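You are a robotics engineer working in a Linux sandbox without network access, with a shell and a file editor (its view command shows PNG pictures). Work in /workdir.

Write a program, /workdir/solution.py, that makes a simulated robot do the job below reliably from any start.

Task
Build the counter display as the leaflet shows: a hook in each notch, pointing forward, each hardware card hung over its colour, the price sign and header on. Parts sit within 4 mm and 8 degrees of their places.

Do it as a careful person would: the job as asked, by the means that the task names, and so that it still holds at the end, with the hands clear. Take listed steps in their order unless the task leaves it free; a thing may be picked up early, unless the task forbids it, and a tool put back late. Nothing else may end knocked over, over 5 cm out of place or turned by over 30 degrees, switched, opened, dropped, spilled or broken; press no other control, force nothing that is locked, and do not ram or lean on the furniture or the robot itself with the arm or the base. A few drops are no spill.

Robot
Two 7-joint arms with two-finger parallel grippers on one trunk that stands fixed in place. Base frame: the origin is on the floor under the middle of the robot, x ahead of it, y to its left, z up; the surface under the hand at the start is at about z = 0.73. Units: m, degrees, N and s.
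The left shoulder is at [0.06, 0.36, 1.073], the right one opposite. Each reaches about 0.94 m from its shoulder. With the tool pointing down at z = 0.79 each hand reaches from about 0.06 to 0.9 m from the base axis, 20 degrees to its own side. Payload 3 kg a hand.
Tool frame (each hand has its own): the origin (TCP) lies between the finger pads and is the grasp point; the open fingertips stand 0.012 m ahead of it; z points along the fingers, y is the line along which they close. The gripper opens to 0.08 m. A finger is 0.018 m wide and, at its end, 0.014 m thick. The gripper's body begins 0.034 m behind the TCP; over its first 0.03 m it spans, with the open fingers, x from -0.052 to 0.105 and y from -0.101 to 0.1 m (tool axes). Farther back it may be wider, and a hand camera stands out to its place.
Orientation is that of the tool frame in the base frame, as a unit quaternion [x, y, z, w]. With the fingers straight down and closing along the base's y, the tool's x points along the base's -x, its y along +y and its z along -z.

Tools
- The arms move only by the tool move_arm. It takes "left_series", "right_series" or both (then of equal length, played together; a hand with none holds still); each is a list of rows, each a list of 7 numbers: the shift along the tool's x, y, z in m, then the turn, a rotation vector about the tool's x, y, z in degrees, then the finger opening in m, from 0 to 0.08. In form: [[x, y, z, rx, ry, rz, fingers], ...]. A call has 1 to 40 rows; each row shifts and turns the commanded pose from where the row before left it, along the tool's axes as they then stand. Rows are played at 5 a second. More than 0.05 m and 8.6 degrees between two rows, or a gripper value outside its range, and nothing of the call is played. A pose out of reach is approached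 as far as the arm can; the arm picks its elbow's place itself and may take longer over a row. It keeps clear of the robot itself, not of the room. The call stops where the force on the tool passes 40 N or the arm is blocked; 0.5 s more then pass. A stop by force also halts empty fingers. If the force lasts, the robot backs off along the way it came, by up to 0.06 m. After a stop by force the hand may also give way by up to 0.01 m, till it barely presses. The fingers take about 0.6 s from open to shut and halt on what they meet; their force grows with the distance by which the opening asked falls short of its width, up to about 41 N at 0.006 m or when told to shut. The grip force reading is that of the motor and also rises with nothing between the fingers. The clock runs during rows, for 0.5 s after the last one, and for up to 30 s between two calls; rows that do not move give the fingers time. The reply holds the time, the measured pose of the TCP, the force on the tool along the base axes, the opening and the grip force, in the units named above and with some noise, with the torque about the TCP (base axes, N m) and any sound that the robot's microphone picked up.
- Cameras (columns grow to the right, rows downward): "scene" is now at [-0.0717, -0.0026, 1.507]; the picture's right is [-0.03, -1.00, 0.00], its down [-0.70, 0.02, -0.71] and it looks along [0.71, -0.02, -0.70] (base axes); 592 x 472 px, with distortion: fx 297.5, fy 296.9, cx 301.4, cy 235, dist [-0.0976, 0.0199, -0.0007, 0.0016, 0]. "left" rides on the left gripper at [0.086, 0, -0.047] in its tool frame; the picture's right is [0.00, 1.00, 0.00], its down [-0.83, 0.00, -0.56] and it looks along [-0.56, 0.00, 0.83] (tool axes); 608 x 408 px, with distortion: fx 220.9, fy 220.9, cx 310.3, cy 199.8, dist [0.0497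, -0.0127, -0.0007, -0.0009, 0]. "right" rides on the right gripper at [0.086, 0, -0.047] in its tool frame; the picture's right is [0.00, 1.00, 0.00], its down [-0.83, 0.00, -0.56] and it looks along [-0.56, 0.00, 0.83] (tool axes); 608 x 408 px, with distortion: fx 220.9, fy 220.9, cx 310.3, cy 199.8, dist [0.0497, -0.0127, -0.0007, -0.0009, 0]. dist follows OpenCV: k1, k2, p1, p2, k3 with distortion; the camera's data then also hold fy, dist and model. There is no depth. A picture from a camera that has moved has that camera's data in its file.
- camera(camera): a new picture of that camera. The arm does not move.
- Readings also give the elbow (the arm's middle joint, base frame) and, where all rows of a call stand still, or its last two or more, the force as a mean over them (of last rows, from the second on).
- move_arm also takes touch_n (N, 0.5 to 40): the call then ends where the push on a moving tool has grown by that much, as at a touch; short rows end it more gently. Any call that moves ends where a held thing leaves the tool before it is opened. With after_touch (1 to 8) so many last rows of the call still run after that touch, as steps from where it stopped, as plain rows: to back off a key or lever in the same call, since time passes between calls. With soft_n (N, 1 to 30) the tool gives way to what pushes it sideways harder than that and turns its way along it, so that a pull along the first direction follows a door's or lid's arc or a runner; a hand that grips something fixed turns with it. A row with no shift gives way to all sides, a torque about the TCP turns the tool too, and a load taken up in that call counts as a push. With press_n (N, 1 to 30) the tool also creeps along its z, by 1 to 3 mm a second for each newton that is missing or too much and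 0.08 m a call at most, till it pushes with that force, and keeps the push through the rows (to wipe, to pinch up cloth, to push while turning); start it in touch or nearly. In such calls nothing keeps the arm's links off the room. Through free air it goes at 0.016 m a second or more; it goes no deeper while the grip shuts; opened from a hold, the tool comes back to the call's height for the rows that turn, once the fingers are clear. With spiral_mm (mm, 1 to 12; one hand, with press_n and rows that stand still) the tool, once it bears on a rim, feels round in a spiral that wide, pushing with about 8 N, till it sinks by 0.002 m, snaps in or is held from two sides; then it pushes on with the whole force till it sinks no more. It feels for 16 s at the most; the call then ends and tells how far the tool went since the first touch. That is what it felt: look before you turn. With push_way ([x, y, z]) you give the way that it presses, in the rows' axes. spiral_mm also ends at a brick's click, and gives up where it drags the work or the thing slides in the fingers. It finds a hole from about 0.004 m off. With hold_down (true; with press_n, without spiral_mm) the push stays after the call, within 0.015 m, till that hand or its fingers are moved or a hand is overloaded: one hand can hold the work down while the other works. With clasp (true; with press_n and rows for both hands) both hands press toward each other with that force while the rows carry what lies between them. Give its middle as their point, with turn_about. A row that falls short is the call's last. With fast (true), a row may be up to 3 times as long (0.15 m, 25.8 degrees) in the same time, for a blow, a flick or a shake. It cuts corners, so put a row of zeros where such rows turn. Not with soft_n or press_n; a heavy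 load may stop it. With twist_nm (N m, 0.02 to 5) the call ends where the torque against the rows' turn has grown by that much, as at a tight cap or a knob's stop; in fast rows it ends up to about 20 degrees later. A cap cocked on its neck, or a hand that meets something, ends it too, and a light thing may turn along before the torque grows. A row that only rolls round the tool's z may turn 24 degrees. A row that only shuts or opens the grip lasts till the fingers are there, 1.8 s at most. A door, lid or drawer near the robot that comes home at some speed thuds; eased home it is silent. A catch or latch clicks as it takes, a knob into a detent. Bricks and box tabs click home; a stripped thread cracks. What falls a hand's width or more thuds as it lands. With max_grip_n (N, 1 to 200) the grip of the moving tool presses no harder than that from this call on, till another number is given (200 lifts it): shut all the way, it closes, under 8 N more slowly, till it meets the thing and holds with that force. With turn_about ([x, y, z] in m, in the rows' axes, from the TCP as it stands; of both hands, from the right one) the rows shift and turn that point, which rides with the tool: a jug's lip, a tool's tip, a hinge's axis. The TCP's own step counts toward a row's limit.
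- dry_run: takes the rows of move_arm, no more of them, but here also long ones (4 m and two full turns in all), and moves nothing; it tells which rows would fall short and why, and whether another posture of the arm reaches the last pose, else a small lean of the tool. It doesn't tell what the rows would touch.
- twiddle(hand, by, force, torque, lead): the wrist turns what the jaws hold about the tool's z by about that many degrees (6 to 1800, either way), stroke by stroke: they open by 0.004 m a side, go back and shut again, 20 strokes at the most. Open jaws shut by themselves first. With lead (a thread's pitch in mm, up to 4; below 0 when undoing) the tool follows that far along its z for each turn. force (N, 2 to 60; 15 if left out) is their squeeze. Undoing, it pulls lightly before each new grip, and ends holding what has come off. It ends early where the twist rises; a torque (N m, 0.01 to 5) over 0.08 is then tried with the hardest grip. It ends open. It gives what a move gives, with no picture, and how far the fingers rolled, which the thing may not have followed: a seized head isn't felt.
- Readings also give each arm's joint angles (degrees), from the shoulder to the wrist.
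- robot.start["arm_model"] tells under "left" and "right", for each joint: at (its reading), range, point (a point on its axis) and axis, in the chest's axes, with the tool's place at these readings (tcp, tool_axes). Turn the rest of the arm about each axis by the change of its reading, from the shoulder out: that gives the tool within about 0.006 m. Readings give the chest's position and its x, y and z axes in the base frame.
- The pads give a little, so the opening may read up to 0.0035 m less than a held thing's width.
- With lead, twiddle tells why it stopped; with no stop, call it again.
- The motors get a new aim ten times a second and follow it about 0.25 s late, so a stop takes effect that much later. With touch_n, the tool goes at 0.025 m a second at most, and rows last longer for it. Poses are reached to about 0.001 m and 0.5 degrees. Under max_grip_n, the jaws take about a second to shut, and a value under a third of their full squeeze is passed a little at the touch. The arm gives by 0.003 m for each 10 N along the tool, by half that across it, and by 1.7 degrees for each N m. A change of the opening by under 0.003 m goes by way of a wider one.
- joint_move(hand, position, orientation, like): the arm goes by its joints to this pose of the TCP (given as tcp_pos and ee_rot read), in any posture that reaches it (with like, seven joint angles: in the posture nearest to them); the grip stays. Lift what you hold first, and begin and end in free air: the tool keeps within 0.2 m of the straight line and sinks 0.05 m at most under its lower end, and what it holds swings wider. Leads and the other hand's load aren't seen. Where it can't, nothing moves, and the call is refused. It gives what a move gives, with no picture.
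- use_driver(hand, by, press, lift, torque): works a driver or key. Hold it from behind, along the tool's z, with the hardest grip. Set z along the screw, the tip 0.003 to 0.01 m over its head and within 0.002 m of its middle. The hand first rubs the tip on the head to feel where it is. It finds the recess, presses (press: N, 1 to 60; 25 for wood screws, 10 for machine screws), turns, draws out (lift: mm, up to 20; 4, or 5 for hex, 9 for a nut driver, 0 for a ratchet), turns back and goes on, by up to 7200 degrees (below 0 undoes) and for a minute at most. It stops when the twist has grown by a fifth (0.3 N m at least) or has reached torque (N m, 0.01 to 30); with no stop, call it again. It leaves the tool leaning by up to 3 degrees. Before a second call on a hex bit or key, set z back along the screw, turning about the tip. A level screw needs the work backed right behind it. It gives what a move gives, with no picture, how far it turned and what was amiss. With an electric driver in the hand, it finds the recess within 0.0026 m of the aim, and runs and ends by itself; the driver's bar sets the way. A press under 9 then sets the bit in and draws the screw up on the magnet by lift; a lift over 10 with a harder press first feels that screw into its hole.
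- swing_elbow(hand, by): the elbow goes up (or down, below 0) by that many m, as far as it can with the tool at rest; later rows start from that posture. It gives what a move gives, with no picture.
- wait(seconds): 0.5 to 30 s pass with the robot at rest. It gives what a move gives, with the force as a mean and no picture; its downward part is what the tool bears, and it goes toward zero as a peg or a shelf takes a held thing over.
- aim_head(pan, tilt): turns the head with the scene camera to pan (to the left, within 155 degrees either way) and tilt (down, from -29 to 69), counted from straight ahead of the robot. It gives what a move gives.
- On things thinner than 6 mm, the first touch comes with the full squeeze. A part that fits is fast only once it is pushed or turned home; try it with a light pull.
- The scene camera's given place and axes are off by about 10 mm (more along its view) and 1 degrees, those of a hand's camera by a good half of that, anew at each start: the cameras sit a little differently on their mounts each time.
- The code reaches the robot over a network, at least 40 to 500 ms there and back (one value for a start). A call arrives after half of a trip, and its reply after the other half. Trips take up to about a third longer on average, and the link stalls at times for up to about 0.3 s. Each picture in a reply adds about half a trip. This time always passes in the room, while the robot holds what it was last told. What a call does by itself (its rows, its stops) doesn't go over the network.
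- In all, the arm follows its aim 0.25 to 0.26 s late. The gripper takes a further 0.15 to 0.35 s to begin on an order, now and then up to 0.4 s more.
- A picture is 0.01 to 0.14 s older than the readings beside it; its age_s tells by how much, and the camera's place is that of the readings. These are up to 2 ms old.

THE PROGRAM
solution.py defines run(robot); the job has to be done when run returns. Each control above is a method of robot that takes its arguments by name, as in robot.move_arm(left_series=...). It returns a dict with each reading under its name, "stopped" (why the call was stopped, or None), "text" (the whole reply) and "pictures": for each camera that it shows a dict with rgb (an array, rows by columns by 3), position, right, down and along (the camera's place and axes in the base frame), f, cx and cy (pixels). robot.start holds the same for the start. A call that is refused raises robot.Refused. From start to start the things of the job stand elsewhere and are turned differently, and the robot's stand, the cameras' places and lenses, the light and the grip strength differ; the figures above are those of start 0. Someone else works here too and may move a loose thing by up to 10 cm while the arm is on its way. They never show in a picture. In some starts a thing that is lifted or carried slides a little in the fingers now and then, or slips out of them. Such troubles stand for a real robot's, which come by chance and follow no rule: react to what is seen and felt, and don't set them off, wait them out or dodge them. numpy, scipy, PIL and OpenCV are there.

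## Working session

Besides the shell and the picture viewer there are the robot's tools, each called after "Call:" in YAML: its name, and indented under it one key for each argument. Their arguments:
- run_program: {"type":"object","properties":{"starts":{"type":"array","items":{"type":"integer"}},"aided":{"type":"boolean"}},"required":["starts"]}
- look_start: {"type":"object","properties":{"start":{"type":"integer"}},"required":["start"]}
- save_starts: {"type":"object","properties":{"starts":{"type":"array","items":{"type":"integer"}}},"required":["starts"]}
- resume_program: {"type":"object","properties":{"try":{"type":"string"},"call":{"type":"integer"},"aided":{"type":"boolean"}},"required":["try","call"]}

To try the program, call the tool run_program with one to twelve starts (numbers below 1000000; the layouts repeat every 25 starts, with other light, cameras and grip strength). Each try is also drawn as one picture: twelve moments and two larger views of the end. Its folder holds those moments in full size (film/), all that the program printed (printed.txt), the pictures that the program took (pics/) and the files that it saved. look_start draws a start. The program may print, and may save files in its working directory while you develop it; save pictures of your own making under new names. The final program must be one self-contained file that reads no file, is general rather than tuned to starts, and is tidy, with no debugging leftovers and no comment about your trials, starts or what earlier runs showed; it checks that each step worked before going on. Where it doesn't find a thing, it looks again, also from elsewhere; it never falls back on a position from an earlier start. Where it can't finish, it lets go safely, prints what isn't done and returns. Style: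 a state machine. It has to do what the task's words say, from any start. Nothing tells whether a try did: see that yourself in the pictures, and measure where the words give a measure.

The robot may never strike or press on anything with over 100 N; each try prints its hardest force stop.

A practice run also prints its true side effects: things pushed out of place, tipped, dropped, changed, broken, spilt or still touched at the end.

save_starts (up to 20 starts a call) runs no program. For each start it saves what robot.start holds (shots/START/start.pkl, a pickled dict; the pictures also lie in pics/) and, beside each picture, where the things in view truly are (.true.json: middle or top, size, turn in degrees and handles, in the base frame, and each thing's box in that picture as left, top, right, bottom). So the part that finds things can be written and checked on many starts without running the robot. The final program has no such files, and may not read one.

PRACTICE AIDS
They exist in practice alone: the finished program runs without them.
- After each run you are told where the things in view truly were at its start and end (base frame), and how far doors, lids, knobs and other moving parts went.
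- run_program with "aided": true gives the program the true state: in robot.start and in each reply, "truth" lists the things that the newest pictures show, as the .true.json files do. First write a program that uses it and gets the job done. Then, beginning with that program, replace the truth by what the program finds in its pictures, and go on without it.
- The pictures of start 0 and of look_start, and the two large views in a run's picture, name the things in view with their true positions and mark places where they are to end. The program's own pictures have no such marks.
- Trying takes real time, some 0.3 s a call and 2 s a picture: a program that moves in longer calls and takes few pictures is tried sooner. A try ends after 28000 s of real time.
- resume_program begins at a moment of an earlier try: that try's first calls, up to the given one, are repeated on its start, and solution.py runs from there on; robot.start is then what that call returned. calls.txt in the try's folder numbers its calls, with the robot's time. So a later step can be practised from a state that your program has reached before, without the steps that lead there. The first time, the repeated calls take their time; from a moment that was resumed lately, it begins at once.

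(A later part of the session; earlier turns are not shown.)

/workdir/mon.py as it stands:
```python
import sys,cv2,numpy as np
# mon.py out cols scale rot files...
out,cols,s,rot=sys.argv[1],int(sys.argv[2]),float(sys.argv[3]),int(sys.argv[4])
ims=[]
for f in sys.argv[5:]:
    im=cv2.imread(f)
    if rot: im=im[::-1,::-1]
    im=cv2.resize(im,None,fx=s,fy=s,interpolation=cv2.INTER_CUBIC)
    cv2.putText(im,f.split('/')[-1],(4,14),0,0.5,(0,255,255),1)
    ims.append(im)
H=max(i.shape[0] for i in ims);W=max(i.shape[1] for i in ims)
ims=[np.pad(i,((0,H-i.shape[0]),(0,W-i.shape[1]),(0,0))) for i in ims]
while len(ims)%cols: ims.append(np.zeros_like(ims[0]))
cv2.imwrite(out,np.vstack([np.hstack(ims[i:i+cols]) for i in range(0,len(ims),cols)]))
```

View /workdir/v/a.png

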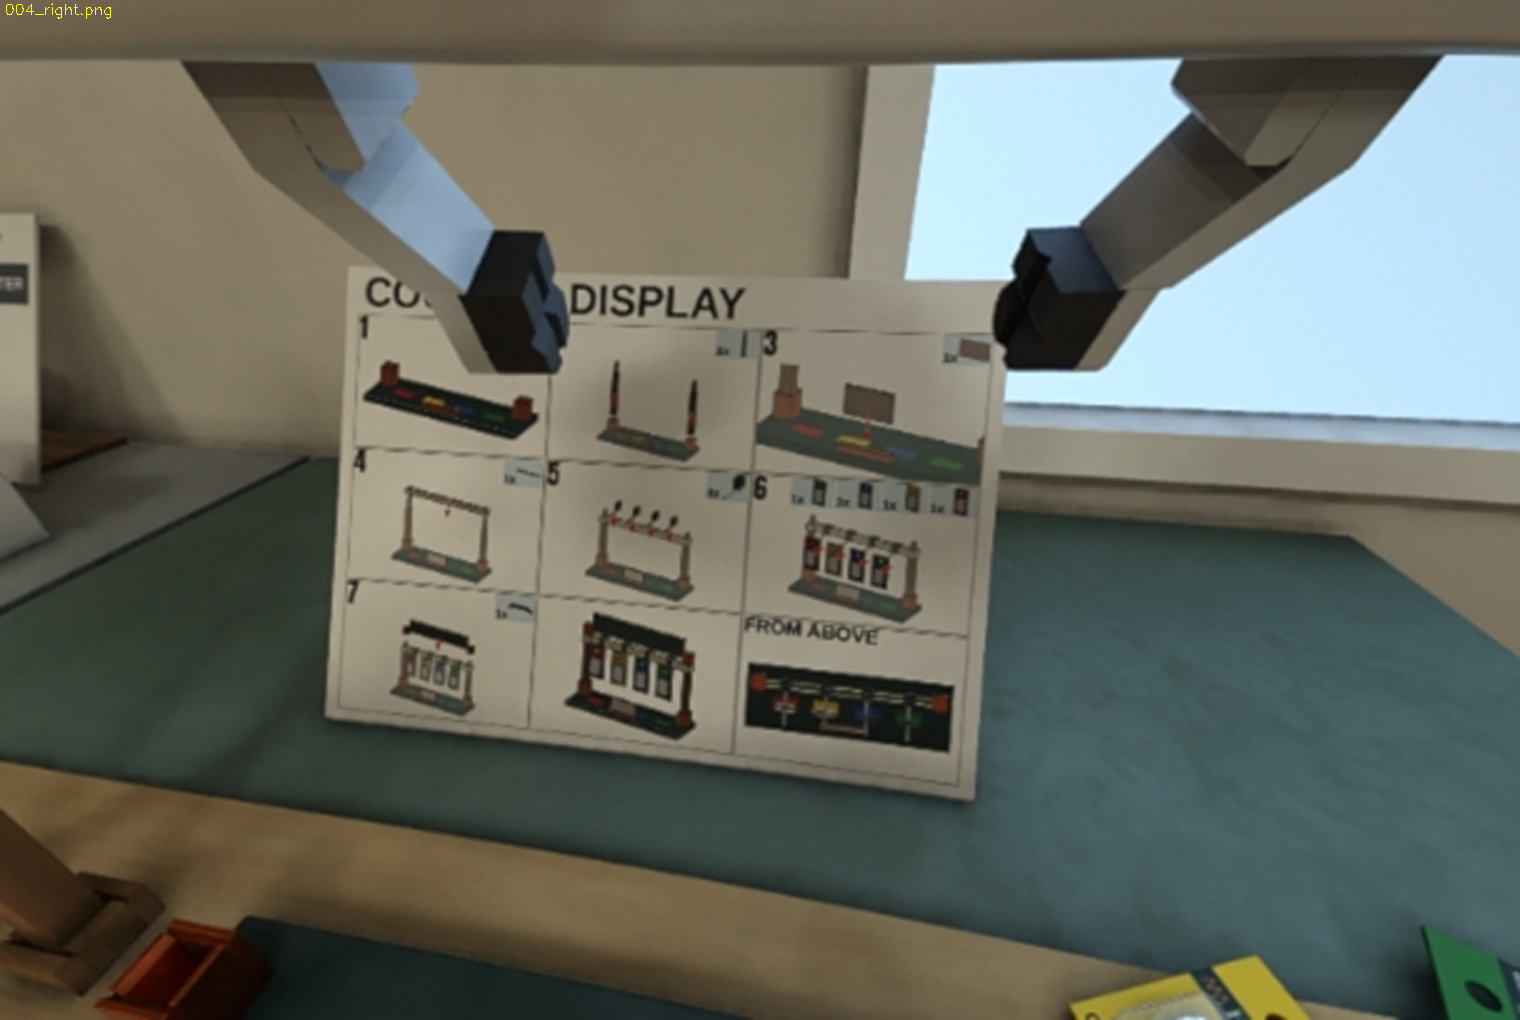

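View /workdir/v/b.png

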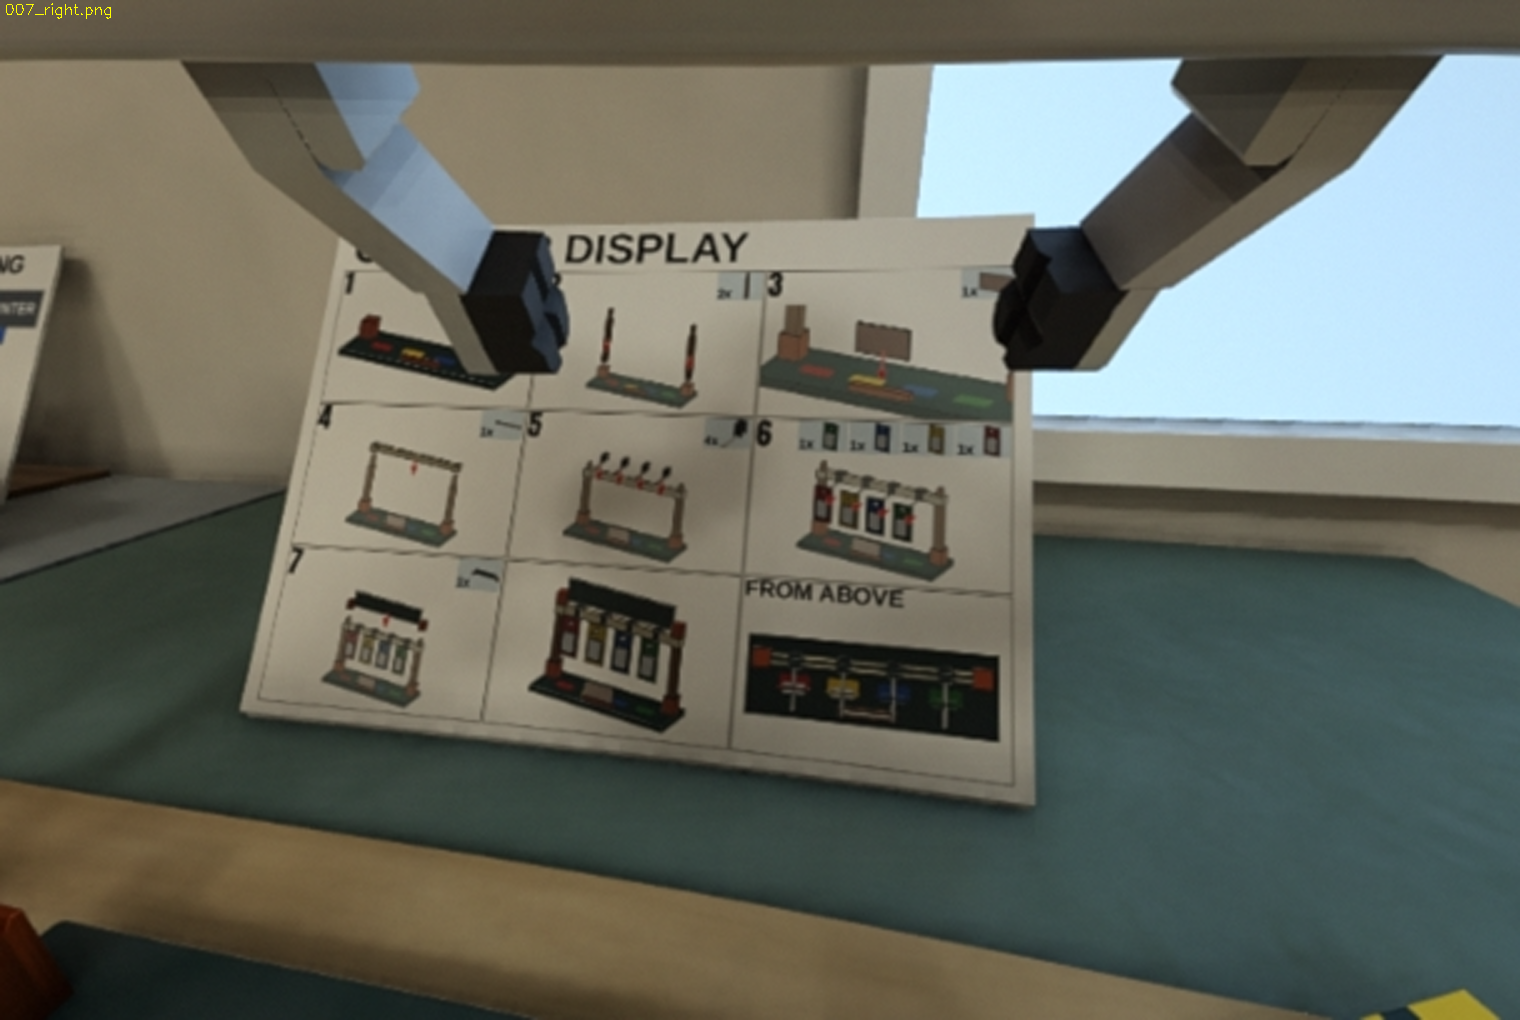

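View /workdir/v/c.png

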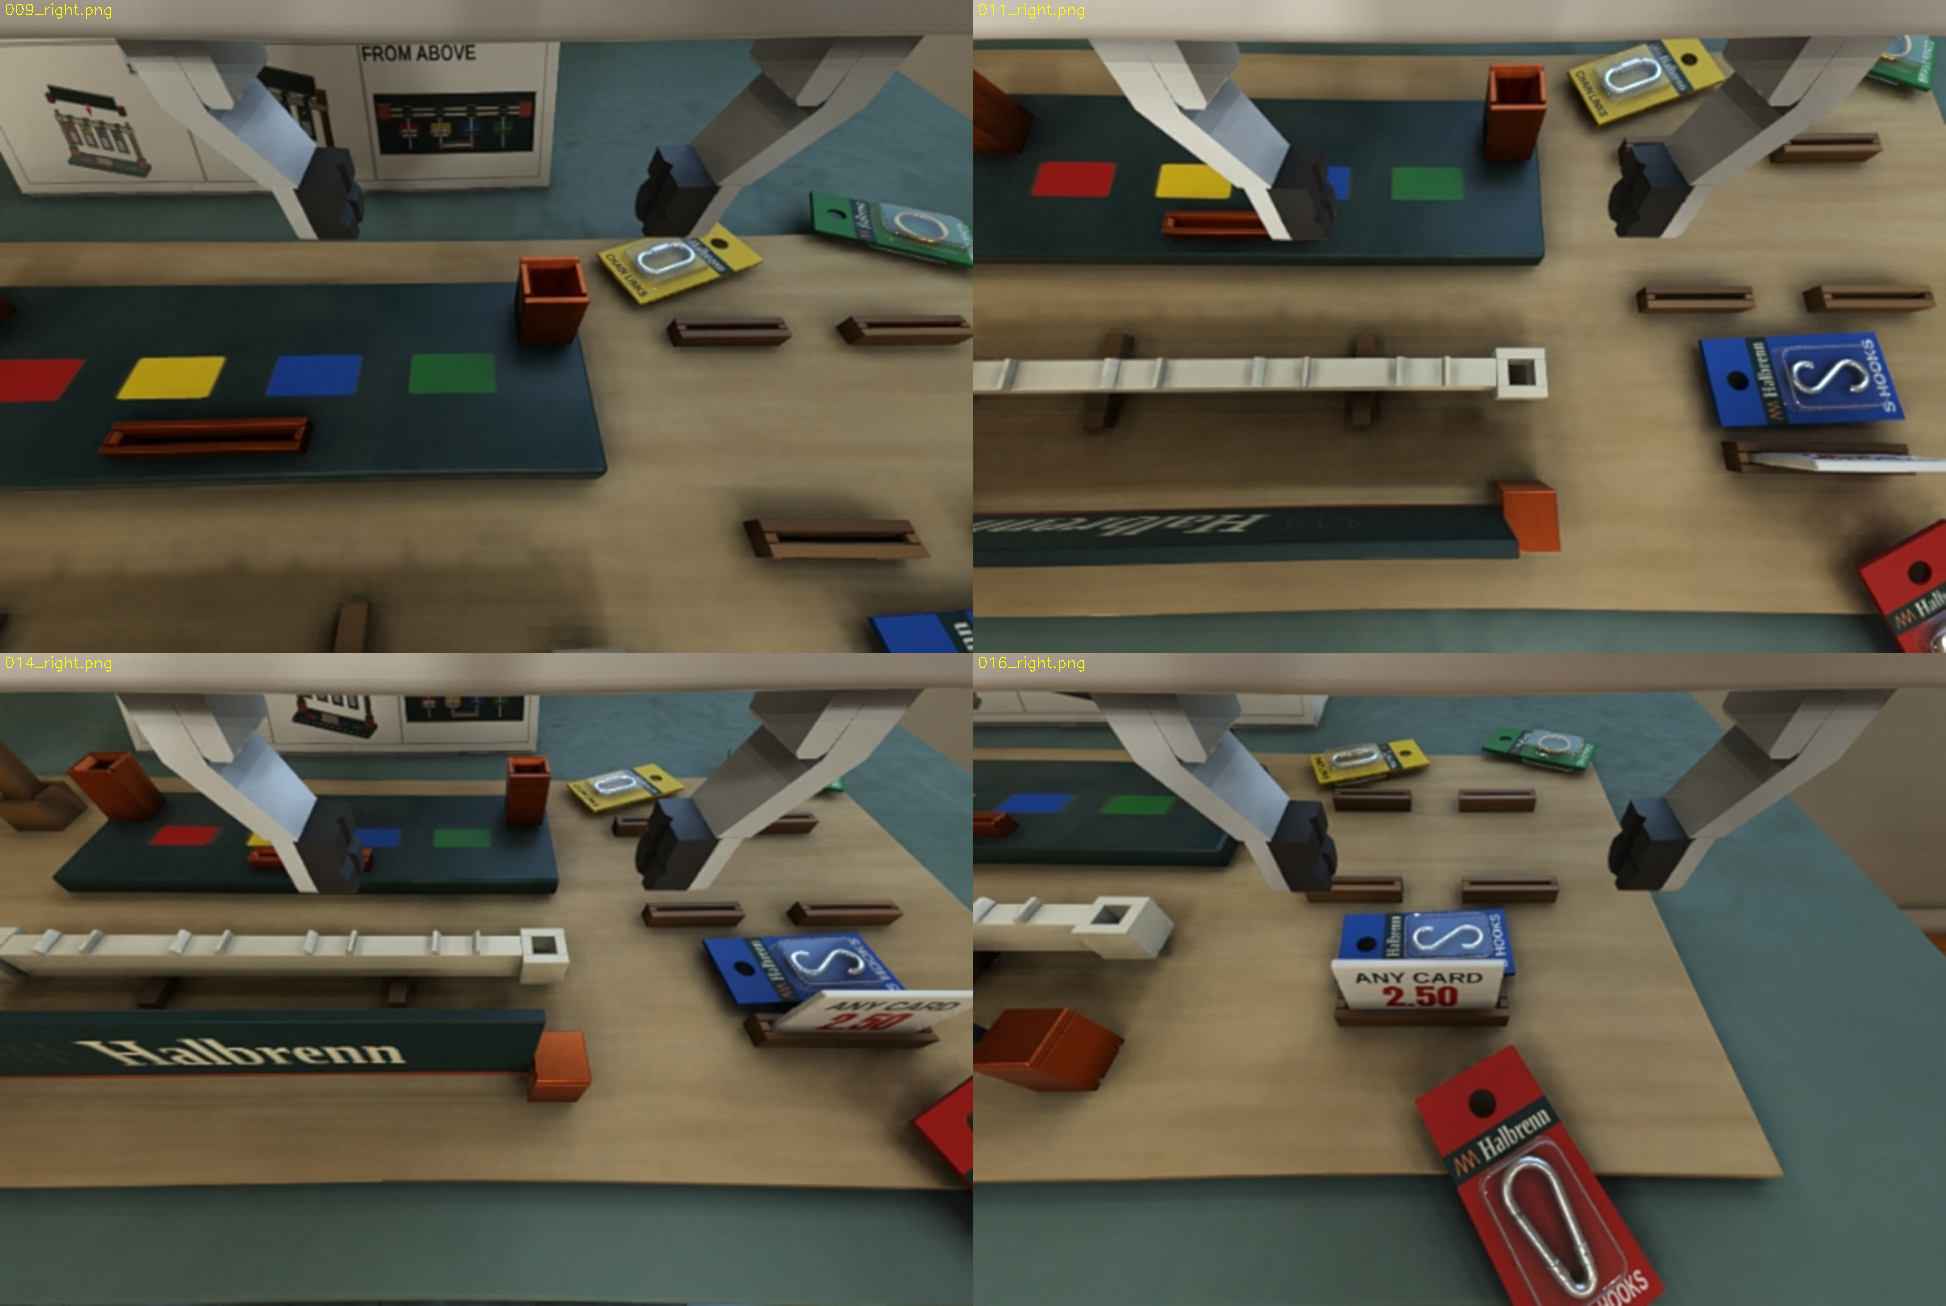

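```bash
cd /workdir; P=runs/004_start3/pics
python3 mon.py v/c.png 2 1.6 1 $P/026_left.png $P/028_left.png $P/030_left.png $P/033_left.png
python3 mon.py v/a.png 2 1.6 1 $P/018_right.png $P/021_right.png 
python3 - <<'E'
import pickle
L=pickle.load(open('runs/004_start3/log.pkl','rb'))
for h,r in L[-4:]:
    print(r['text'][:300]); print(r['taken']); print([ (t['centre'],t['yaw']) for t in r['truth'] if 'hook' in t['name']] if isinstance(r['truth'],list) else r['truth'])
print({k:v for k,v in L[-1][1]['pictures']['left'].items() if k!='rgb'})
print(L[-1][1]['truth'])
E
```

```text
taken

[([0.766, 0.297, 0.752], -172.0), ([0.665, 0.479, 0.742], -83.0), ([0.887, 0.476, 0.742], 80.0), ([0.515, 0.172, 0.738], -39.0)]
taken

[([0.722, 0.344, 0.752], 154.0), ([0.665, 0.479, 0.742], -83.0), ([0.887, 0.476, 0.742], 80.0), ([0.515, 0.172, 0.738], -39.0)]
taken

[([0.722, 0.344, 0.752], 154.0), ([0.665, 0.479, 0.742], -83.0), ([0.887, 0.476, 0.742], 80.0), ([0.515, 0.172, 0.738], -39.0)]
taken

[([0.722, 0.344, 0.752], 154.0), ([0.665, 0.479, 0.742], -83.0), ([0.887, 0.476, 0.742], 80.0), ([0.515, 0.172, 0.738], -39.0)]
{'position': array([0.458 , 0.1914, 0.9078]), 'right': array([ 0.0031,  1.    , -0.0026]), 'down': array([ 0.9704, -0.0023,  0.2415]), 'along': array([ 0.2415, -0.0032, -0.9704]), 'f': 220.9, 'cx': 310.3, 'cy': 199.8, 'fy': 220.9, 'dist': array([ 0.0497, -0.0127, -0.0007, -0.0009,  0.    ]), 'model': 'radial', 'age_s': 0.099}
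[{'name': 'display post', 'centre': [0.825, 0.21, 0.835], 'size': [0.018, 0.018, 0.191], 'yaw': -90.0, 'tilt': 0, 'foot_top_z': [0.74, 0.931]}, {'name': 'display post', 'centre': [0.825, 0.29, 0.835], 'size': [0.018, 0.018, 0.191], 'yaw': -90.0, 'tilt': 0, 'foot_top_z': [0.74, 0.931]}, {'name': 'display crossbar', 'centre': [0.665, -0.03, 0.76], 'size': [0.324, 0.024, 0.024], 'yaw': -90.0, 'tilt': 0, 'foot_top_z': [0.748, 0.772]}, {'name': 'display hook', 'centre': [0.722, 0.344, 0.752], 'size': [0.016, 0.08, 0.025], 'yaw': 154.0, 'tilt': 0, 'foot_top_z': [0.739, 0.764]}, {'name': 'display hook', 'centre': [0.665, 0.479, 0.742], 'size': [0.016, 0.08, 0.025], 'yaw': -83.0, 'tilt': 0, 'foot_top_z': [0.729, 0.754]}, {'name': 'display hook', 'centre': [0.887, 0.476, 0.742], 'size': [0.016, 0.08, 0.025], 'yaw': 80.0, 'tilt': 0, 'foot_top_z': [0.729, 0.754]}, {'name': 'display hook', 'centre': [0.515, 0.172, 0.738], 'size': [0.016, 0.08, 0.025], 'yaw': -39.0, 'tilt': 90, 'foot_top_z': [0.73, 0.746]}, {'name': 'red hardware card', 'centre': [0.55, -0.371, 0.746], 'size': [0.046, 0.014, 0.092], 'yaw': 118.0, 'tilt': 78, 'foot_top_z': [0.727, 0.765]}, {'name': 'yellow hardware card', 'centre': [0.867, -0.276, 0.747], 'size': [0.046, 0.014, 0.092], 'yaw': 21.0, 'tilt': 90, 'foot_top_z': [0.74, 0.754]}, {'name': 'blue hardware card', 'centre': [0.665, -0.33, 0.747], 'size': [0.046, 0.014, 0.092], 'yaw': -177.0, 'tilt': 90, 'foot_top_z': [0.74, 0.754]}, {'name': 'green hardware card', 'centre': [0.892, -0.424, 0.747], 'size': [0.046, 0.014, 0.092], 'yaw': 155.0, 'tilt': 90, 'foot_top_z': [0.74, 0.754]}, {'name': 'price sign', 'centre': [0.625, -0.33, 0.761], 'size': [0.07, 0.004, 0.042], 'yaw': -90.0, 'tilt': 0, 'foot_top_z': [0.74, 0.782]}, {'name': 'header sign', 'centre': [0.6, -0.03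, 0.773], 'size': [0.324, 0.024, 0.066], 'yaw': -90.0, 'tilt': 0, 'foot_top_z': [0.74, 0.806]}, {'name': 'counter display board', 'centre': [0.725, -0.03, 0.746], 'size': [0.88, 0.34, 0.032], 'yaw': -90.0, 'tilt': 0, 'foot_top_z': [0.73, 0.762]}, {'name': 'display plinth', 'centre': [0.787, -0.03, 0.766], 'size': [0.34, 0.11, 0.052], 'yaw': -90.0, 'tilt': 0, 'foot_top_z': [0.74, 0.792]}]
```

View /workdir/v/c.png

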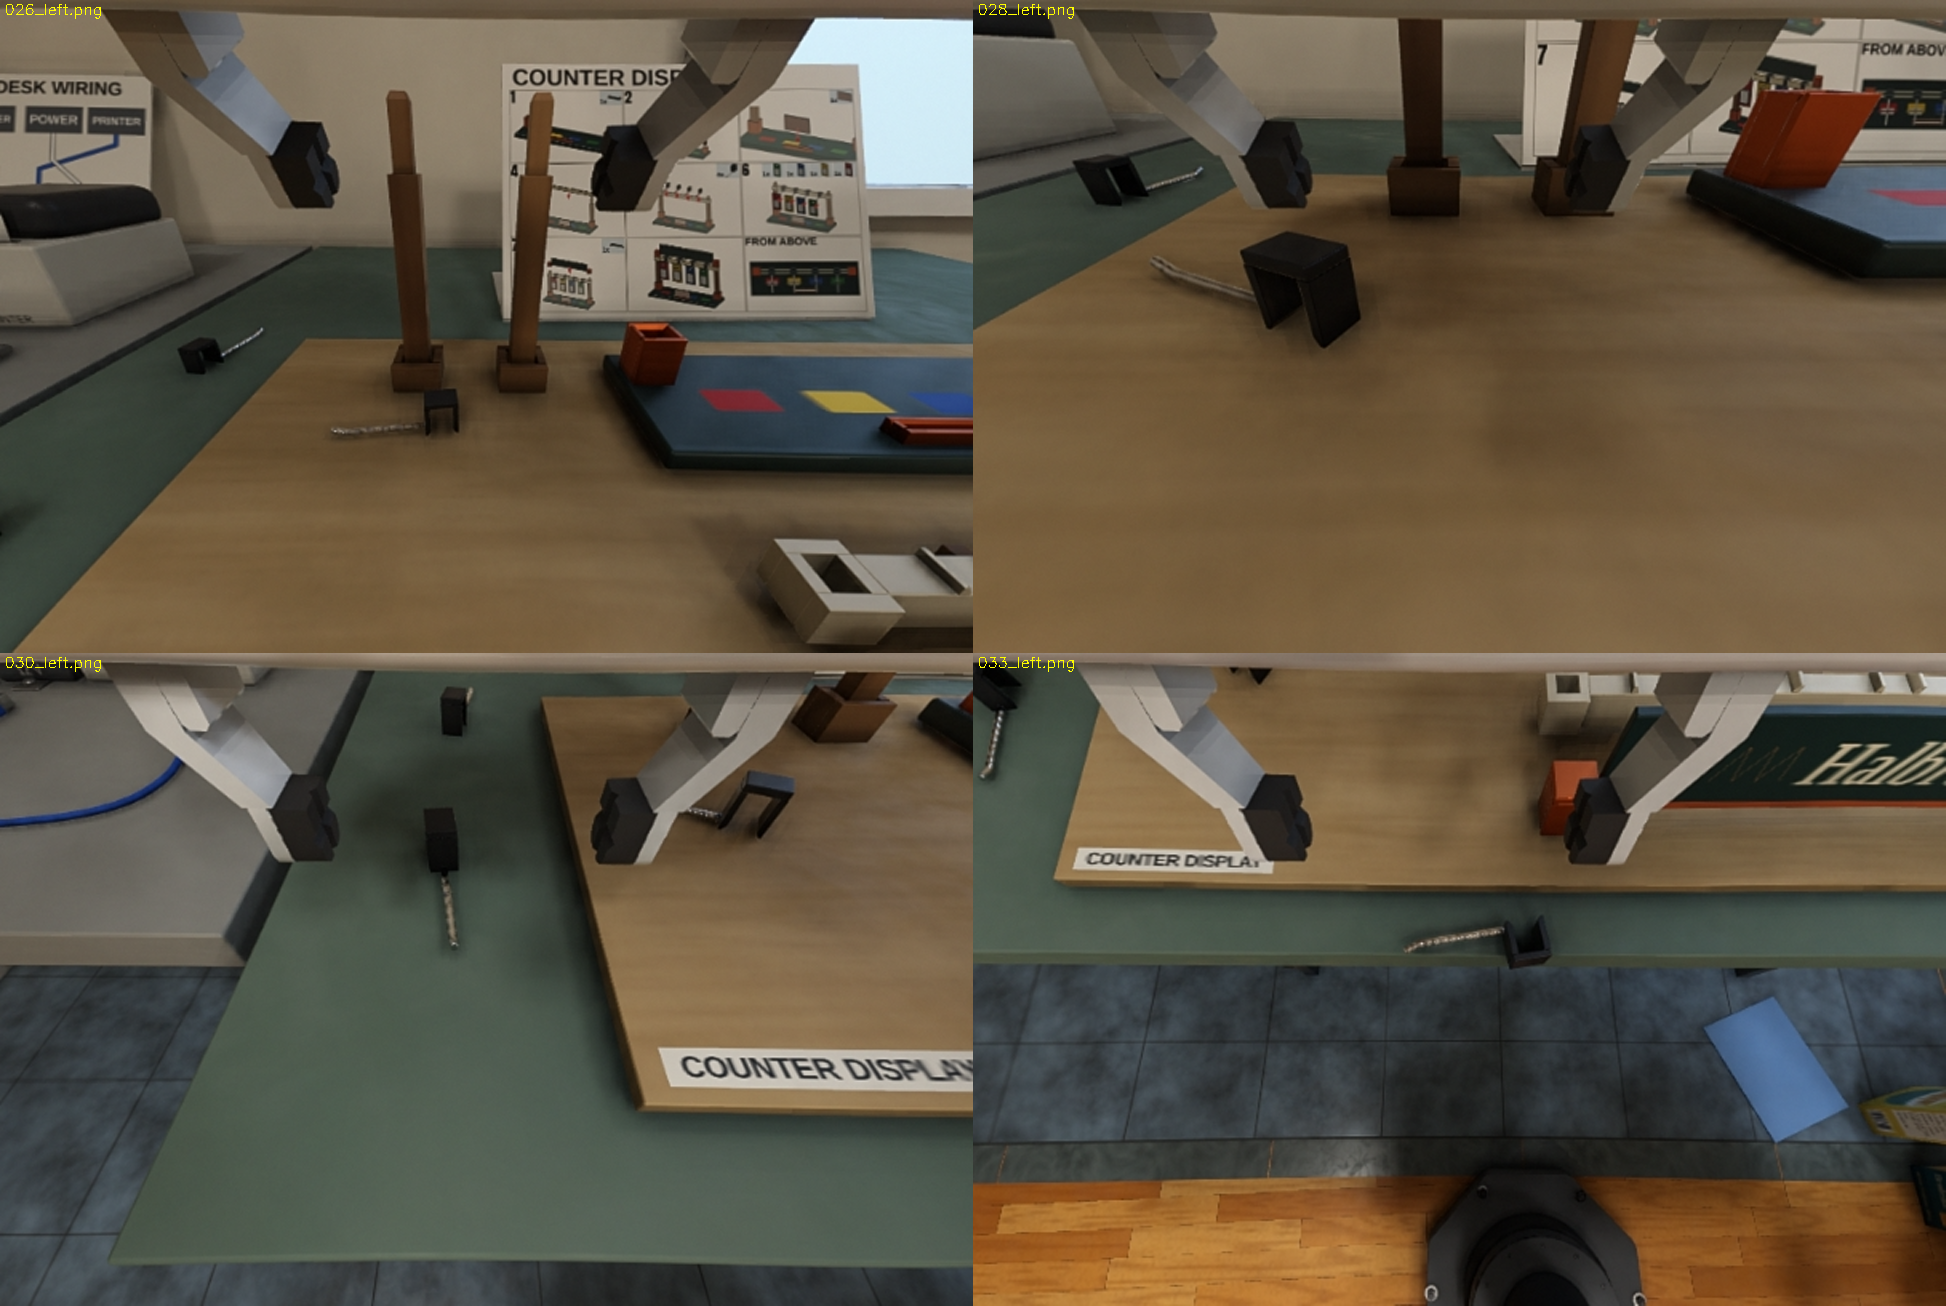

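View /workdir/v/a.png

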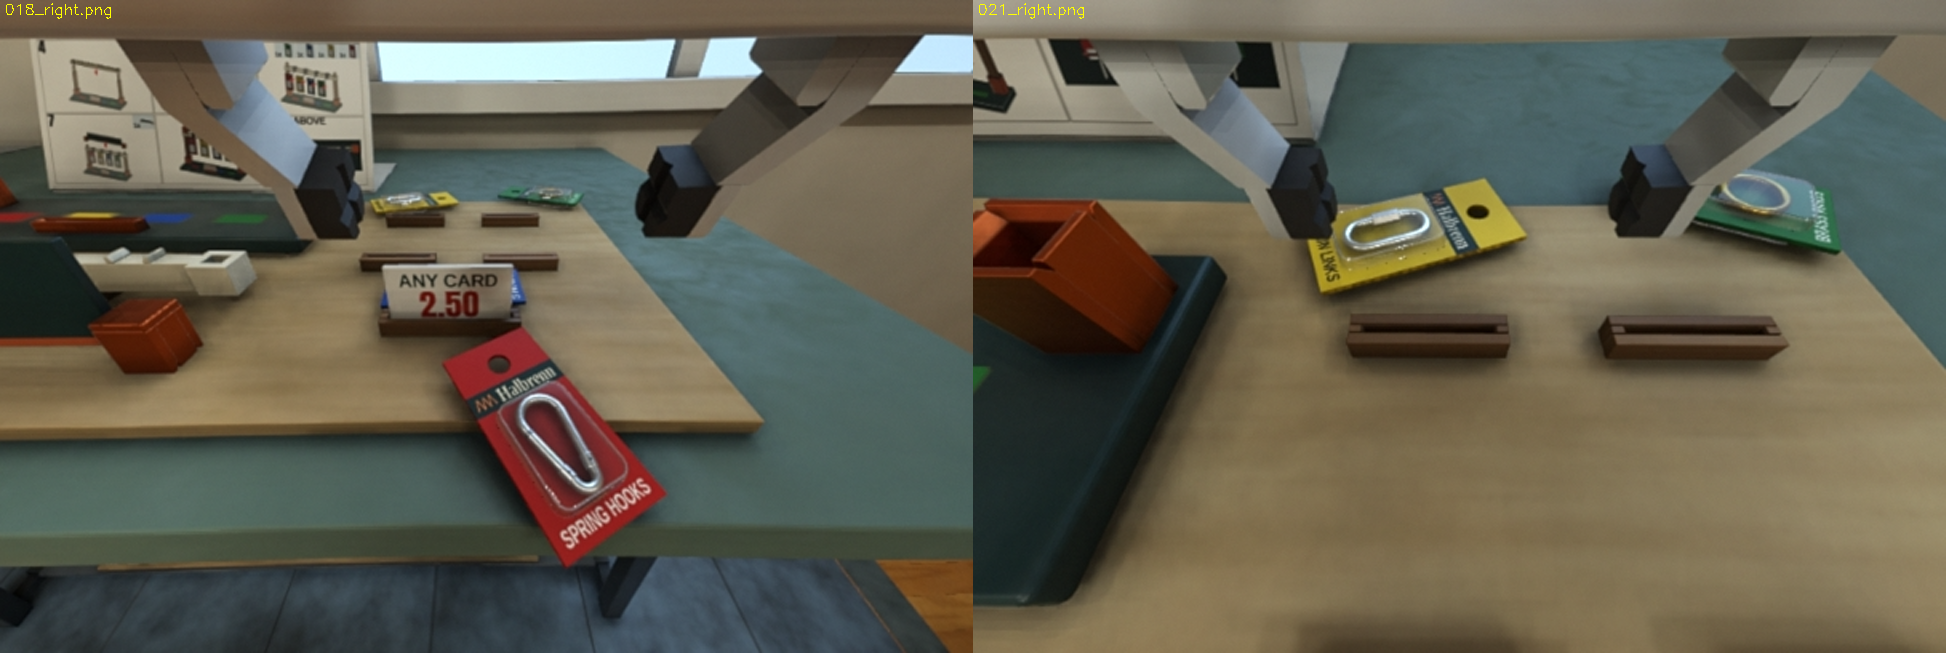

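```bash
cd /workdir; mkdir -p dev; cat > dev/kin0.py <<'E'
import numpy as np,pickle,re
from scipy.spatial.transform import Rotation as Rot
np.set_printoptions(precision=4,suppress=True,linewidth=150)
def fk(m,q,chest=np.array([0,0,1.073])):
    R=np.eye(3);p=np.zeros(3)
    for i in range(7):
        a=np.array(m['axis'][i]);a/=np.linalg.norm(a);c=np.array(m['point'][i])
        Ri=Rot.from_rotvec(a*np.radians(q[i]-m['at'][i])).as_matrix()
        p=p+R@(c-Ri@c);R=R@Ri
    return R@np.array(m['tcp'])+p+chest,R@np.array(m['tool_axes']).T
def zero(m):
    R=np.eye(3);p=np.zeros(3);out=[]
    for i in range(7):
        a=np.array(m['axis'][i]);a/=np.linalg.norm(a);c=np.array(m['point'][i])
        out.append((R@a,R@c+p))
        Ri=Rot.from_rotvec(a*np.radians(-m['at'][i])).as_matrix()
        p=p+R@(c-Ri@c);R=R@Ri
    return out
if __name__=='__main__':
  for s in (3,7):
    st=pickle.load(open(f'shots/{s}/start.pkl','rb'))
    for h in ('left','right'):
        m=st['arm_model'][h]
        for a,c in zero(m): print(a,c)
        print(fk(m,np.zeros(7)))
  st=pickle.load(open(f'shots/3/start.pkl','rb'))
  m=st['arm_model']['right']
  for q,p in [([15.4, 17.8, 3.6, 111.4, -13.6, 32.5, 28.9],[0.7001, -0.1493, 1.0017]),([2.6, 59.6, 3.1, 65.7, -3.7, 54.9, 6.0],[0.8203,-0.2994,0.8001]),([2.4, 15.0, -3.0, 151.0, -8.0, -6.4, 8.0],[0.5483,-0.3518,0.8408]),([14.4, 43.8, 6.5, 67.8, -11.3, 44.4, 14.7],[0.8492,-0.0996,1.0291])]:
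    print(fk(m,q)[0]-p)
E
python3 dev/kin0.py
```

```text
[ 0.  0. -1.] [0.06 0.36 0.  ]
[-0.0001  1.      0.    ] [0.06 0.36 0.  ]
[-0.0001  0.     -1.    ] [0.06  0.36  0.316]
[ 0.  1. -0.] [0.1425 0.36   0.316 ]
[-0.0001 -0.0001 -1.    ] [0.06 0.36 0.7 ]
[-0.  1. -0.] [0.06 0.36 0.7 ]
[-0.     -0.0001 -1.    ] [-0.0281  0.36    0.807 ]
(array([-0.028,  0.36 ,  1.98 ]), array([[ 1.    ,  0.    ,  0.    ],
       [-0.    ,  1.    ,  0.0001],
       [-0.    , -0.0001,  1.    ]]))
[0. 0. 1.] [ 0.06 -0.36  0.  ]
[0. 1. 0.] [ 0.06 -0.36  0.  ]
[-0.  0.  1.] [ 0.06  -0.36   0.316]
[0.0001 1.     0.    ] [ 0.1425 -0.36    0.316 ]
[-0.0001  0.      1.    ] [ 0.06 -0.36  0.7 ]
[0. 1. 0.] [ 0.06 -0.36  0.7 ]
[-0.0001 -0.0001  1.    ] [-0.028 -0.36   0.807]
(array([-0.028, -0.36 ,  1.98 ]), array([[ 1.    , -0.    , -0.0001],
       [ 0.    ,  1.    , -0.0001],
       [ 0.0001,  0.0001,  1.    ]]))
[ 0.  0. -1.] [0.06 0.36 0.  ]
[-0.  1.  0.] [0.06 0.36 0.  ]
[-0. -0. -1.] [0.06  0.36  0.316]
[0.0001 1.     0.    ] [0.1425 0.36   0.316 ]
[-0.0001  0.     -1.    ] [0.0601 0.36   0.7001]
[0.0001 1.     0.    ] [0.0601 0.36   0.7001]
[-0.0001  0.0001 -1.    ] [-0.0278  0.36    0.8071]
(array([-0.0278,  0.36  ,  1.9801]), array([[ 1.    ,  0.0002,  0.0001],
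       [-0.0002,  1.    , -0.0001],
       [-0.0001,  0.0001,  1.    ]]))
[0. 0. 1.] [ 0.06 -0.36  0.  ]
[-0.  1.  0.] [ 0.06 -0.36  0.  ]
[-0. -0.  1.] [ 0.06  -0.36   0.316]
[-0.      1.      0.0001] [ 0.1425 -0.36    0.316 ]
[ 0.0001 -0.0001  1.    ] [ 0.06   -0.3601  0.7   ]
[0.0001 1.     0.    ] [ 0.06   -0.3601  0.7   ]
[ 0.0001 -0.0001  1.    ] [-0.028 -0.36   0.807]
(array([-0.028, -0.36 ,  1.98 ]), array([[ 1.    ,  0.0001,  0.0001],
       [-0.0001,  1.    , -0.0001],
       [-0.0001,  0.0001,  1.    ]]))
[ 0.0003 -0.0001  0.0004]
[ 0.0003 -0.0001  0.0004]
[-0.0001 -0.0002 -0.0001]
[ 0.0002 -0.0005 -0.    ]
```

```bash
cd /workdir; mkdir -p src; cat > src/a_geom.py <<'E'
import itertools

import cv2
import numpy as np
from scipy.spatial.transform import Rotation

X, Y, Z = np.eye(3)


# ---------------------------------------------------------------- rigid motions

def unit(v):
    v = np.asarray(v, float)
    return v / np.maximum(np.linalg.norm(v, axis=-1, keepdims=True), 1e-12)


def pose(position=(0, 0, 0), rotation=None):
    T = np.eye(4)
    T[:3, 3] = position
    if rotation is not None:
        T[:3, :3] = rotation
    return T


def shift(x=0.0, y=0.0, z=0.0):
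    return pose((x, y, z))


def turn(axis, degrees):
    return pose(rotation=Rotation.from_rotvec(unit(axis) * np.radians(degrees)).as_matrix())


def twist(v):
    """Pose from a shift and a rotation vector."""
    return pose(v[:3], Rotation.from_rotvec(v[3:]).as_matrix())


def untwist(T):
    return np.r_[T[:3, 3], Rotation.from_matrix(T[:3, :3]).as_rotvec()]


def inv(T):
    out = np.zeros_like(T)
    out[..., :3, :3] = np.swapaxes(T[..., :3, :3], -1, -2)
    out[..., :3, 3] = -np.einsum("...ij,...j->...i", out[..., :3, :3], T[..., :3, 3])
    out[..., 3, 3] = 1
    return out


def apply(T, points):
    return np.asarray(points) @ T[:3, :3].T + T[:3, 3]


def moved(T, offset):
    """The pose shifted along the base axes."""
    out = T.copy()
    out[..., :3, 3] += offset
    return out


def gap(A, B):
    """Distance (m) and angle (degrees) between two poses."""
    cosine = (np.trace(A[:3, :3].T @ B[:3, :3]) - 1) / 2
    return float(np.linalg.norm(A[:3, 3] - B[:3, 3])), float(np.degrees(np.arccos(np.clip(cosine, -1, 1))))


def between(A, B, share):
    rotation = Rotation.from_matrix(A[:3, :3].T @ B[:3, :3]).as_rotvec()
    return pose(A[:3, 3] + share * (B[:3, 3] - A[:3, 3]),
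                A[:3, :3] @ Rotation.from_rotvec(rotation * share).as_matrix())


def angle(a, b):
    return float(np.degrees(np.arccos(np.clip(unit(a) @ unit(b), -1, 1))))


def frame(position, z, x):
    """Pose with the given z axis whose x axis is as near as possible to x."""
    z = unit(z)
    x = unit(np.asarray(x, float) - z * (z @ x))
    return pose(position, np.column_stack([x, np.cross(z, x), z]))


def cross(a, b):
    return np.stack([a[..., 1] * b[..., 2] - a[..., 2] * b[..., 1],
                     a[..., 2] * b[..., 0] - a[..., 0] * b[..., 2],
                     a[..., 0] * b[..., 1] - a[..., 1] * b[..., 0]], -1)


def rotation_vectors(R):
    """Rotation vectors of a stack of rotation matrices."""
    v = 0.5 * np.stack([R[:, 2, 1] - R[:, 1, 2], R[:, 0, 2] - R[:, 2, 0], R[:, 1, 0] - R[:, 0, 1]], -1)
    sine = np.linalg.norm(v, axis=1)
    cosine = (np.trace(R, axis1=1, axis2=2) - 1) / 2
    return v * (np.arctan2(sine, cosine) / np.maximum(sine, 1e-9))[:, None]

E
cat > src/b_kin.py <<'E'

# ---------------------------------------------------------------- arm kinematics

class Chain:
    """Kinematics of one arm; every method takes a stack of postures (radians)."""

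    def __init__(self, model, chest):
        axes, points = [], []
        T = chest
        for axis, point, at in zip(model["axis"], model["point"], model["at"]):
            axes.append(T[:3, :3] @ unit(axis))
            points.append(apply(T, point))
            T = T @ pose(point) @ turn(axis, -at) @ pose(-np.array(point))
        self.axes, self.points = np.array(axes), np.array(points)
        self.home = T @ pose(model["tcp"], Rotation.from_matrix(np.array(model["tool_axes"]).T).as_matrix())
        self.low, self.high = np.radians(model["range"]).T
        self.shoulder = self.points[1]
        self.skew = np.array([np.cross(np.eye(3), a) for a in self.axes])
        self.skew2 = self.skew @ self.skew

    def links(self, Q):
        """Displacement of each link from the zero posture."""
        R = np.eye(3) + np.sin(Q)[..., None, None] * self.skew + (1 - np.cos(Q))[..., None, None] * self.skew2
        T = np.zeros(Q.shape + (4, 4))
        T[..., :3, :3] = R
        T[..., :3, 3] = self.points - np.einsum("nkij,kj->nki", R, self.points)
        T[..., 3, 3] = 1
        for k in range(1, 7):
            T[:, k] = T[:, k - 1] @ T[:, k]
        return T

    def tool(self, Q):
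        return self.links(Q)[:, 6] @ self.home

    def margin(self, Q):
        """Least distance of any joint from its stop, in degrees."""
        return np.degrees(np.minimum(Q - self.low, self.high - Q).min(axis=-1))

    def solve(self, targets, seeds, rounds=40):
        """Postures near the seeds that reach the targets, and which of them do."""
        Q = np.array(seeds, float)
        targets = np.broadcast_to(targets, (len(Q), 4, 4))
        low, high = self.low + np.radians(5), self.high - np.radians(5)
        low[3] = np.radians(35)
        lever = 0.25
        live = np.arange(len(Q))
        reached = np.zeros(len(Q), bool)
        for _ in range(rounds):
            q = Q[live] = np.clip(Q[live], low, high)
            L = self.links(q)
            T = L[:, 6] @ self.home
            spin = rotation_vectors(targets[live, :3, :3] @ T[:, :3, :3].transpose(0, 2, 1))
            error = np.hstack([targets[live, :3, 3] - T[:, :3, 3], lever * spin])
            size = np.linalg.norm(error, axis=1)
            reached[live] = size < 2e-4
            going = size >= 2e-4
            if not going.any():
                break
            live, q, L, T, error, size = (a[going] for a in (live, q, L, T, error, size))
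            axes = np.einsum("nkij,kj->nki", L[..., :3, :3], self.axes)
            points = np.einsum("nkij,kj->nki", L[..., :3, :3], self.points) + L[..., :3, 3]
            J = np.concatenate([cross(axes, T[:, None, :3, 3] - points), lever * axes], 2)
            damping = (1e-5 + 0.05 * size ** 2)[:, None, None] * np.eye(6)
            free = np.ones_like(q)
            for _ in range(2):
                W = J * free[..., None]
                step = (W @ np.linalg.solve(W.transpose(0, 2, 1) @ W + damping, error[..., None]))[..., 0]
                free = free * ~(((q <= low) & (step < 0)) | ((q >= high) & (step > 0)))
            Q[live] = q + step * np.minimum(1, 0.5 / np.maximum(np.abs(step).max(1, keepdims=True), 1e-9))
        return Q, reached

E
cat > dev/common.py <<'E'
import sys,glob,pickle,re,json,time
def load_src(*names):
    g={}
    for f in sorted(glob.glob('/workdir/src/*.py')):
        if not names or f.split('/')[-1][0] in names:
            exec(compile(open(f).read(),f,'exec'),g)
    return g
E
cat > dev/t_ik.py <<'E'
from common import *
globals().update(load_src('a','b'))
np.set_printoptions(precision=0,suppress=True,linewidth=150)
st=pickle.load(open('/workdir/shots/3/start.pkl','rb'))
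C={h:Chain(st['arm_model'][h],pose(st['chest position'],np.array(st['chest axes']).T)) for h in ('left','right')}
rng=np.random.default_rng(0)
def sols(h,T,n=60,show=3):
    c=C[h]
    S=np.radians(rng.uniform([-40,0,-60,50,-150,-20,-180],[60,70,60,130,150,120,100],(n,7)))
    t=time.time();Q,ok=c.solve(T,S);t=time.time()-t
    Q=Q[ok]; m=c.margin(Q)
    el=np.einsum('nij,j->ni',c.links(Q)[:,3,:3,:3],c.points[3])+c.links(Q)[:,3,:3,3] if len(Q) else np.zeros((0,3))
    o=np.argsort(-(np.minimum(m,25)+el[:,2]*100))
    print('   ',ok.sum(),'%.3f'%t,*['\n        %s el z %.2f'%(np.degrees(Q[i]),el[i,2]) for i in o[:show]])
def tool(p,pitch,yaw=0,roll=0): return pose(p)@turn(Z,yaw)@turn(Y,-pitch)@turn(Y,180)@turn(Z,roll)
print('card hang (camera up = roll 180)')
for y in (-0.23,-0.1,0.07):
  for pitch in (60,75,90):
    print(y,pitch); sols('right',tool((0.78,y,0.85),pitch,0,180),show=2)
print('crossbar closing along x, lean about x')
for h,y,z in (('right',-0.03,0.96),('right',-0.03,0.91),('right',-0.065,0.96),('right',-0.1,0.96),('right',-0.13,0.96),('right',-0.13,1.01),('right',-0.03,1.01),('left',-0.03,0.96),('left',0.07,0.96)):
  for lean in (0,25,45):
   for roll in (90,-90):
    s=1 if h=='right' else -1
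    print(h,y,z,lean,roll,end=''); sols(h,pose((0.825,y,z))@turn(X,s*lean)@turn(Y,180)@turn(Z,roll),show=1)
E
cd dev; python3 t_ik.py
```

```text
card hang (camera up = roll 180)
-0.23 60
    44 0.009 
        [ -11.   44.   23.   99. -150.   26.  -39.] el z 1.25 
        [ -16.   46.   28.   99. -149.   27.  -43.] el z 1.24
-0.23 75
    0 0.015
-0.23 90
    45 0.009 
        [  59.   63.  -48.  105. -149.   49.   25.] el z 1.17 
        [  51.   55.  -39.  106. -152.   54.   17.] el z 1.20
-0.1 60
    52 0.008 
        [  17.   46.    4.   90. -130.   24.  -40.] el z 1.23 
        [  15.   46.    6.   91. -130.   25.  -41.] el z 1.23
-0.1 75
    29 0.011 
        [  48.   52.  -30.   93. -140.   30.   -5.] el z 1.21 
        [  48.   52.  -30.   92. -140.   30.   -4.] el z 1.21
-0.1 90
    28 0.011 
        [  50.   55.  -28.   97. -141.   51.   -1.] el z 1.20 
        [  46.   53.  -24.   97. -142.   53.   -3.] el z 1.20
0.07 60
    41 0.009 
        [  31.   59.    2.   70. -100.   29.  -62.] el z 1.17 
        [ 33.  59.  -1.  70. -99.  27. -62.] el z 1.17
0.07 75
    33 0.011 
        [  33.   59.    3.   73. -123.   42.  -42.] el z 1.16 
        [  31.   59.    6.   73. -125.   43.  -43.] el z 1.16
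0.07 90
    30 0.011 
        [  33.   62.    6.   75. -137.   59.  -32.] el z 1.15 
        [  37.   62.   -1.   74. -133.   56.  -30.] el z 1.15
crossbar closing along x, lean about x
right -0.03 0.96 0 90    0 0.015
right -0.03 0.96 0 -90    0 0.015
right -0.03 0.96 25 90    0 0.015
right -0.03 0.96 25 -90    0 0.015
right -0.03 0.96 45 90    30 0.011 
        [13. 59.  6. 51. 44. 64. 87.] el z 1.16
right -0.03 0.96 45 -90    41 0.010 
        [ 12.  59.   6.  51.  43.  64. -93.] el z 1.16
right -0.03 0.91 0 90    0 0.015
right -0.03 0.91 0 -90    0 0.015
right -0.03 0.91 25 90    31 0.011 
        [ 29.  72. -31.  35.  56.  74.  95.] el z 1.11
right -0.03 0.91 25 -90    48 0.009 
        [ 14.  68.  12.  38.  14.  67. -77.] el z 1.12
right -0.03 0.91 45 90    30 0.011 
        [13. 63.  7. 51. 44. 61. 84.] el z 1.14
right -0.03 0.91 45 -90    46 0.009 
        [ 12.  63.   9.  51.  42.  60. -95.] el z 1.14
right -0.065 0.96 0 90    0 0.016
right -0.065 0.96 0 -90    0 0.016
right -0.065 0.96 25 90    34 0.011 
        [ 24.  61. -19.  45.  43.  73.  94.] el z 1.16
right -0.065 0.96 25 -90    51 0.008 
        [ 13.  59.   8.  46.  19.  68. -80.] el z 1.16
right -0.065 0.96 45 90    34 0.011 
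        [11. 56.  3. 56. 46. 65. 83.] el z 1.18
right -0.065 0.96 45 -90    41 0.010 
        [ 11.  56.   3.  56.  47.  65. -97.] el z 1.18
right -0.1 0.96 0 90    0 0.015
right -0.1 0.96 0 -90    0 0.015
right -0.1 0.96 25 90    38 0.010 
        [16. 55. -4. 52. 30. 69. 94.] el z 1.18
right -0.1 0.96 25 -90    46 0.009 
        [ 12.  55.   3.  53.  23.  67. -84.] el z 1.18
right -0.1 0.96 45 90    35 0.011 
        [ 9. 54.  2. 59. 47. 66. 80.] el z 1.19
right -0.1 0.96 45 -90    41 0.009 
        [  8.  54.   5.  59.  45.  65. -99.] el z 1.19
right -0.13 0.96 0 90    30 0.012 
        [ 26.  65. -26.  35.  24.  83. 101.] el z 1.14
right -0.13 0.96 0 -90    47 0.009 
        [ 16.  63.   3.  36.  -2.  81. -73.] el z 1.14
right -0.13 0.96 25 90    28 0.012 
        [12. 53. -0. 57. 27. 67. 92.] el z 1.20
right -0.13 0.96 25 -90    46 0.009 
        [ 10.  53.   3.  57.  24.  67. -87.] el z 1.20
right -0.13 0.96 45 90    33 0.011 
        [ 5. 53.  6. 61. 44. 66. 79.] el z 1.20
right -0.13 0.96 45 -90    46 0.009 
        [   6.   53.    3.   61.   46.   67. -101.] el z 1.20
right -0.13 1.01 0 90    0 0.015
right -0.13 1.01 0 -90    0 0.015
right -0.13 1.01 25 90    28 0.011 
        [12. 51. -2. 52. 27. 73. 94.] el z 1.21
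right -0.13 1.01 25 -90    47 0.008 
        [  8.  51.   6.  53.  21.  72. -84.] el z 1.21
right -0.13 1.01 45 90    33 0.011 
        [ 9. 50. -2. 59. 50. 72. 81.] el z 1.21
right -0.13 1.01 45 -90    44 0.009 
        [  6.  50.   3.  59.  46.  70. -98.] el z 1.21
right -0.03 1.01 0 90    0 0.015
right -0.03 1.01 0 -90    0 0.015
right -0.03 1.01 25 90    0 0.015
right -0.03 1.01 25 -90    0 0.015
right -0.03 1.01 45 90    37 0.010 
        [13. 57.  5. 49. 43. 67. 91.] el z 1.18
right -0.03 1.01 45 -90    44 0.009 
        [ 13.  57.   4.  49.  43.  68. -89.] el z 1.18
left -0.03 0.96 0 90    0 0.015
left -0.03 0.96 0 -90    0 0.015
left -0.03 0.96 25 90    0 0.015
left -0.03 0.96 25 -90    0 0.015
left -0.03 0.96 45 90    50 0.009 
        [ 13.  70.  19.  35.  28.  64. -82.] el z 1.11
left -0.03 0.96 45 -90    33 0.012 
        [13. 70. 19. 35. 28. 64. 98.] el z 1.11
left 0.07 0.96 0 90    0 0.015
left 0.07 0.96 0 -90    0 0.015
left 0.07 0.96 25 90    52 0.008 
        [ 13.  58.   7.  48.  20.  68. -81.] el z 1.17
left 0.07 0.96 25 -90    26 0.012 
        [ 23.  60. -16.  46.  40.  72.  94.] el z 1.16
left 0.07 0.96 45 90    49 0.008 
        [ 10.  56.   6.  57.  44.  64. -96.] el z 1.18
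left 0.07 0.96 45 -90    37 0.010 
        [10. 56.  4. 57. 46. 65. 83.] el z 1.18
```

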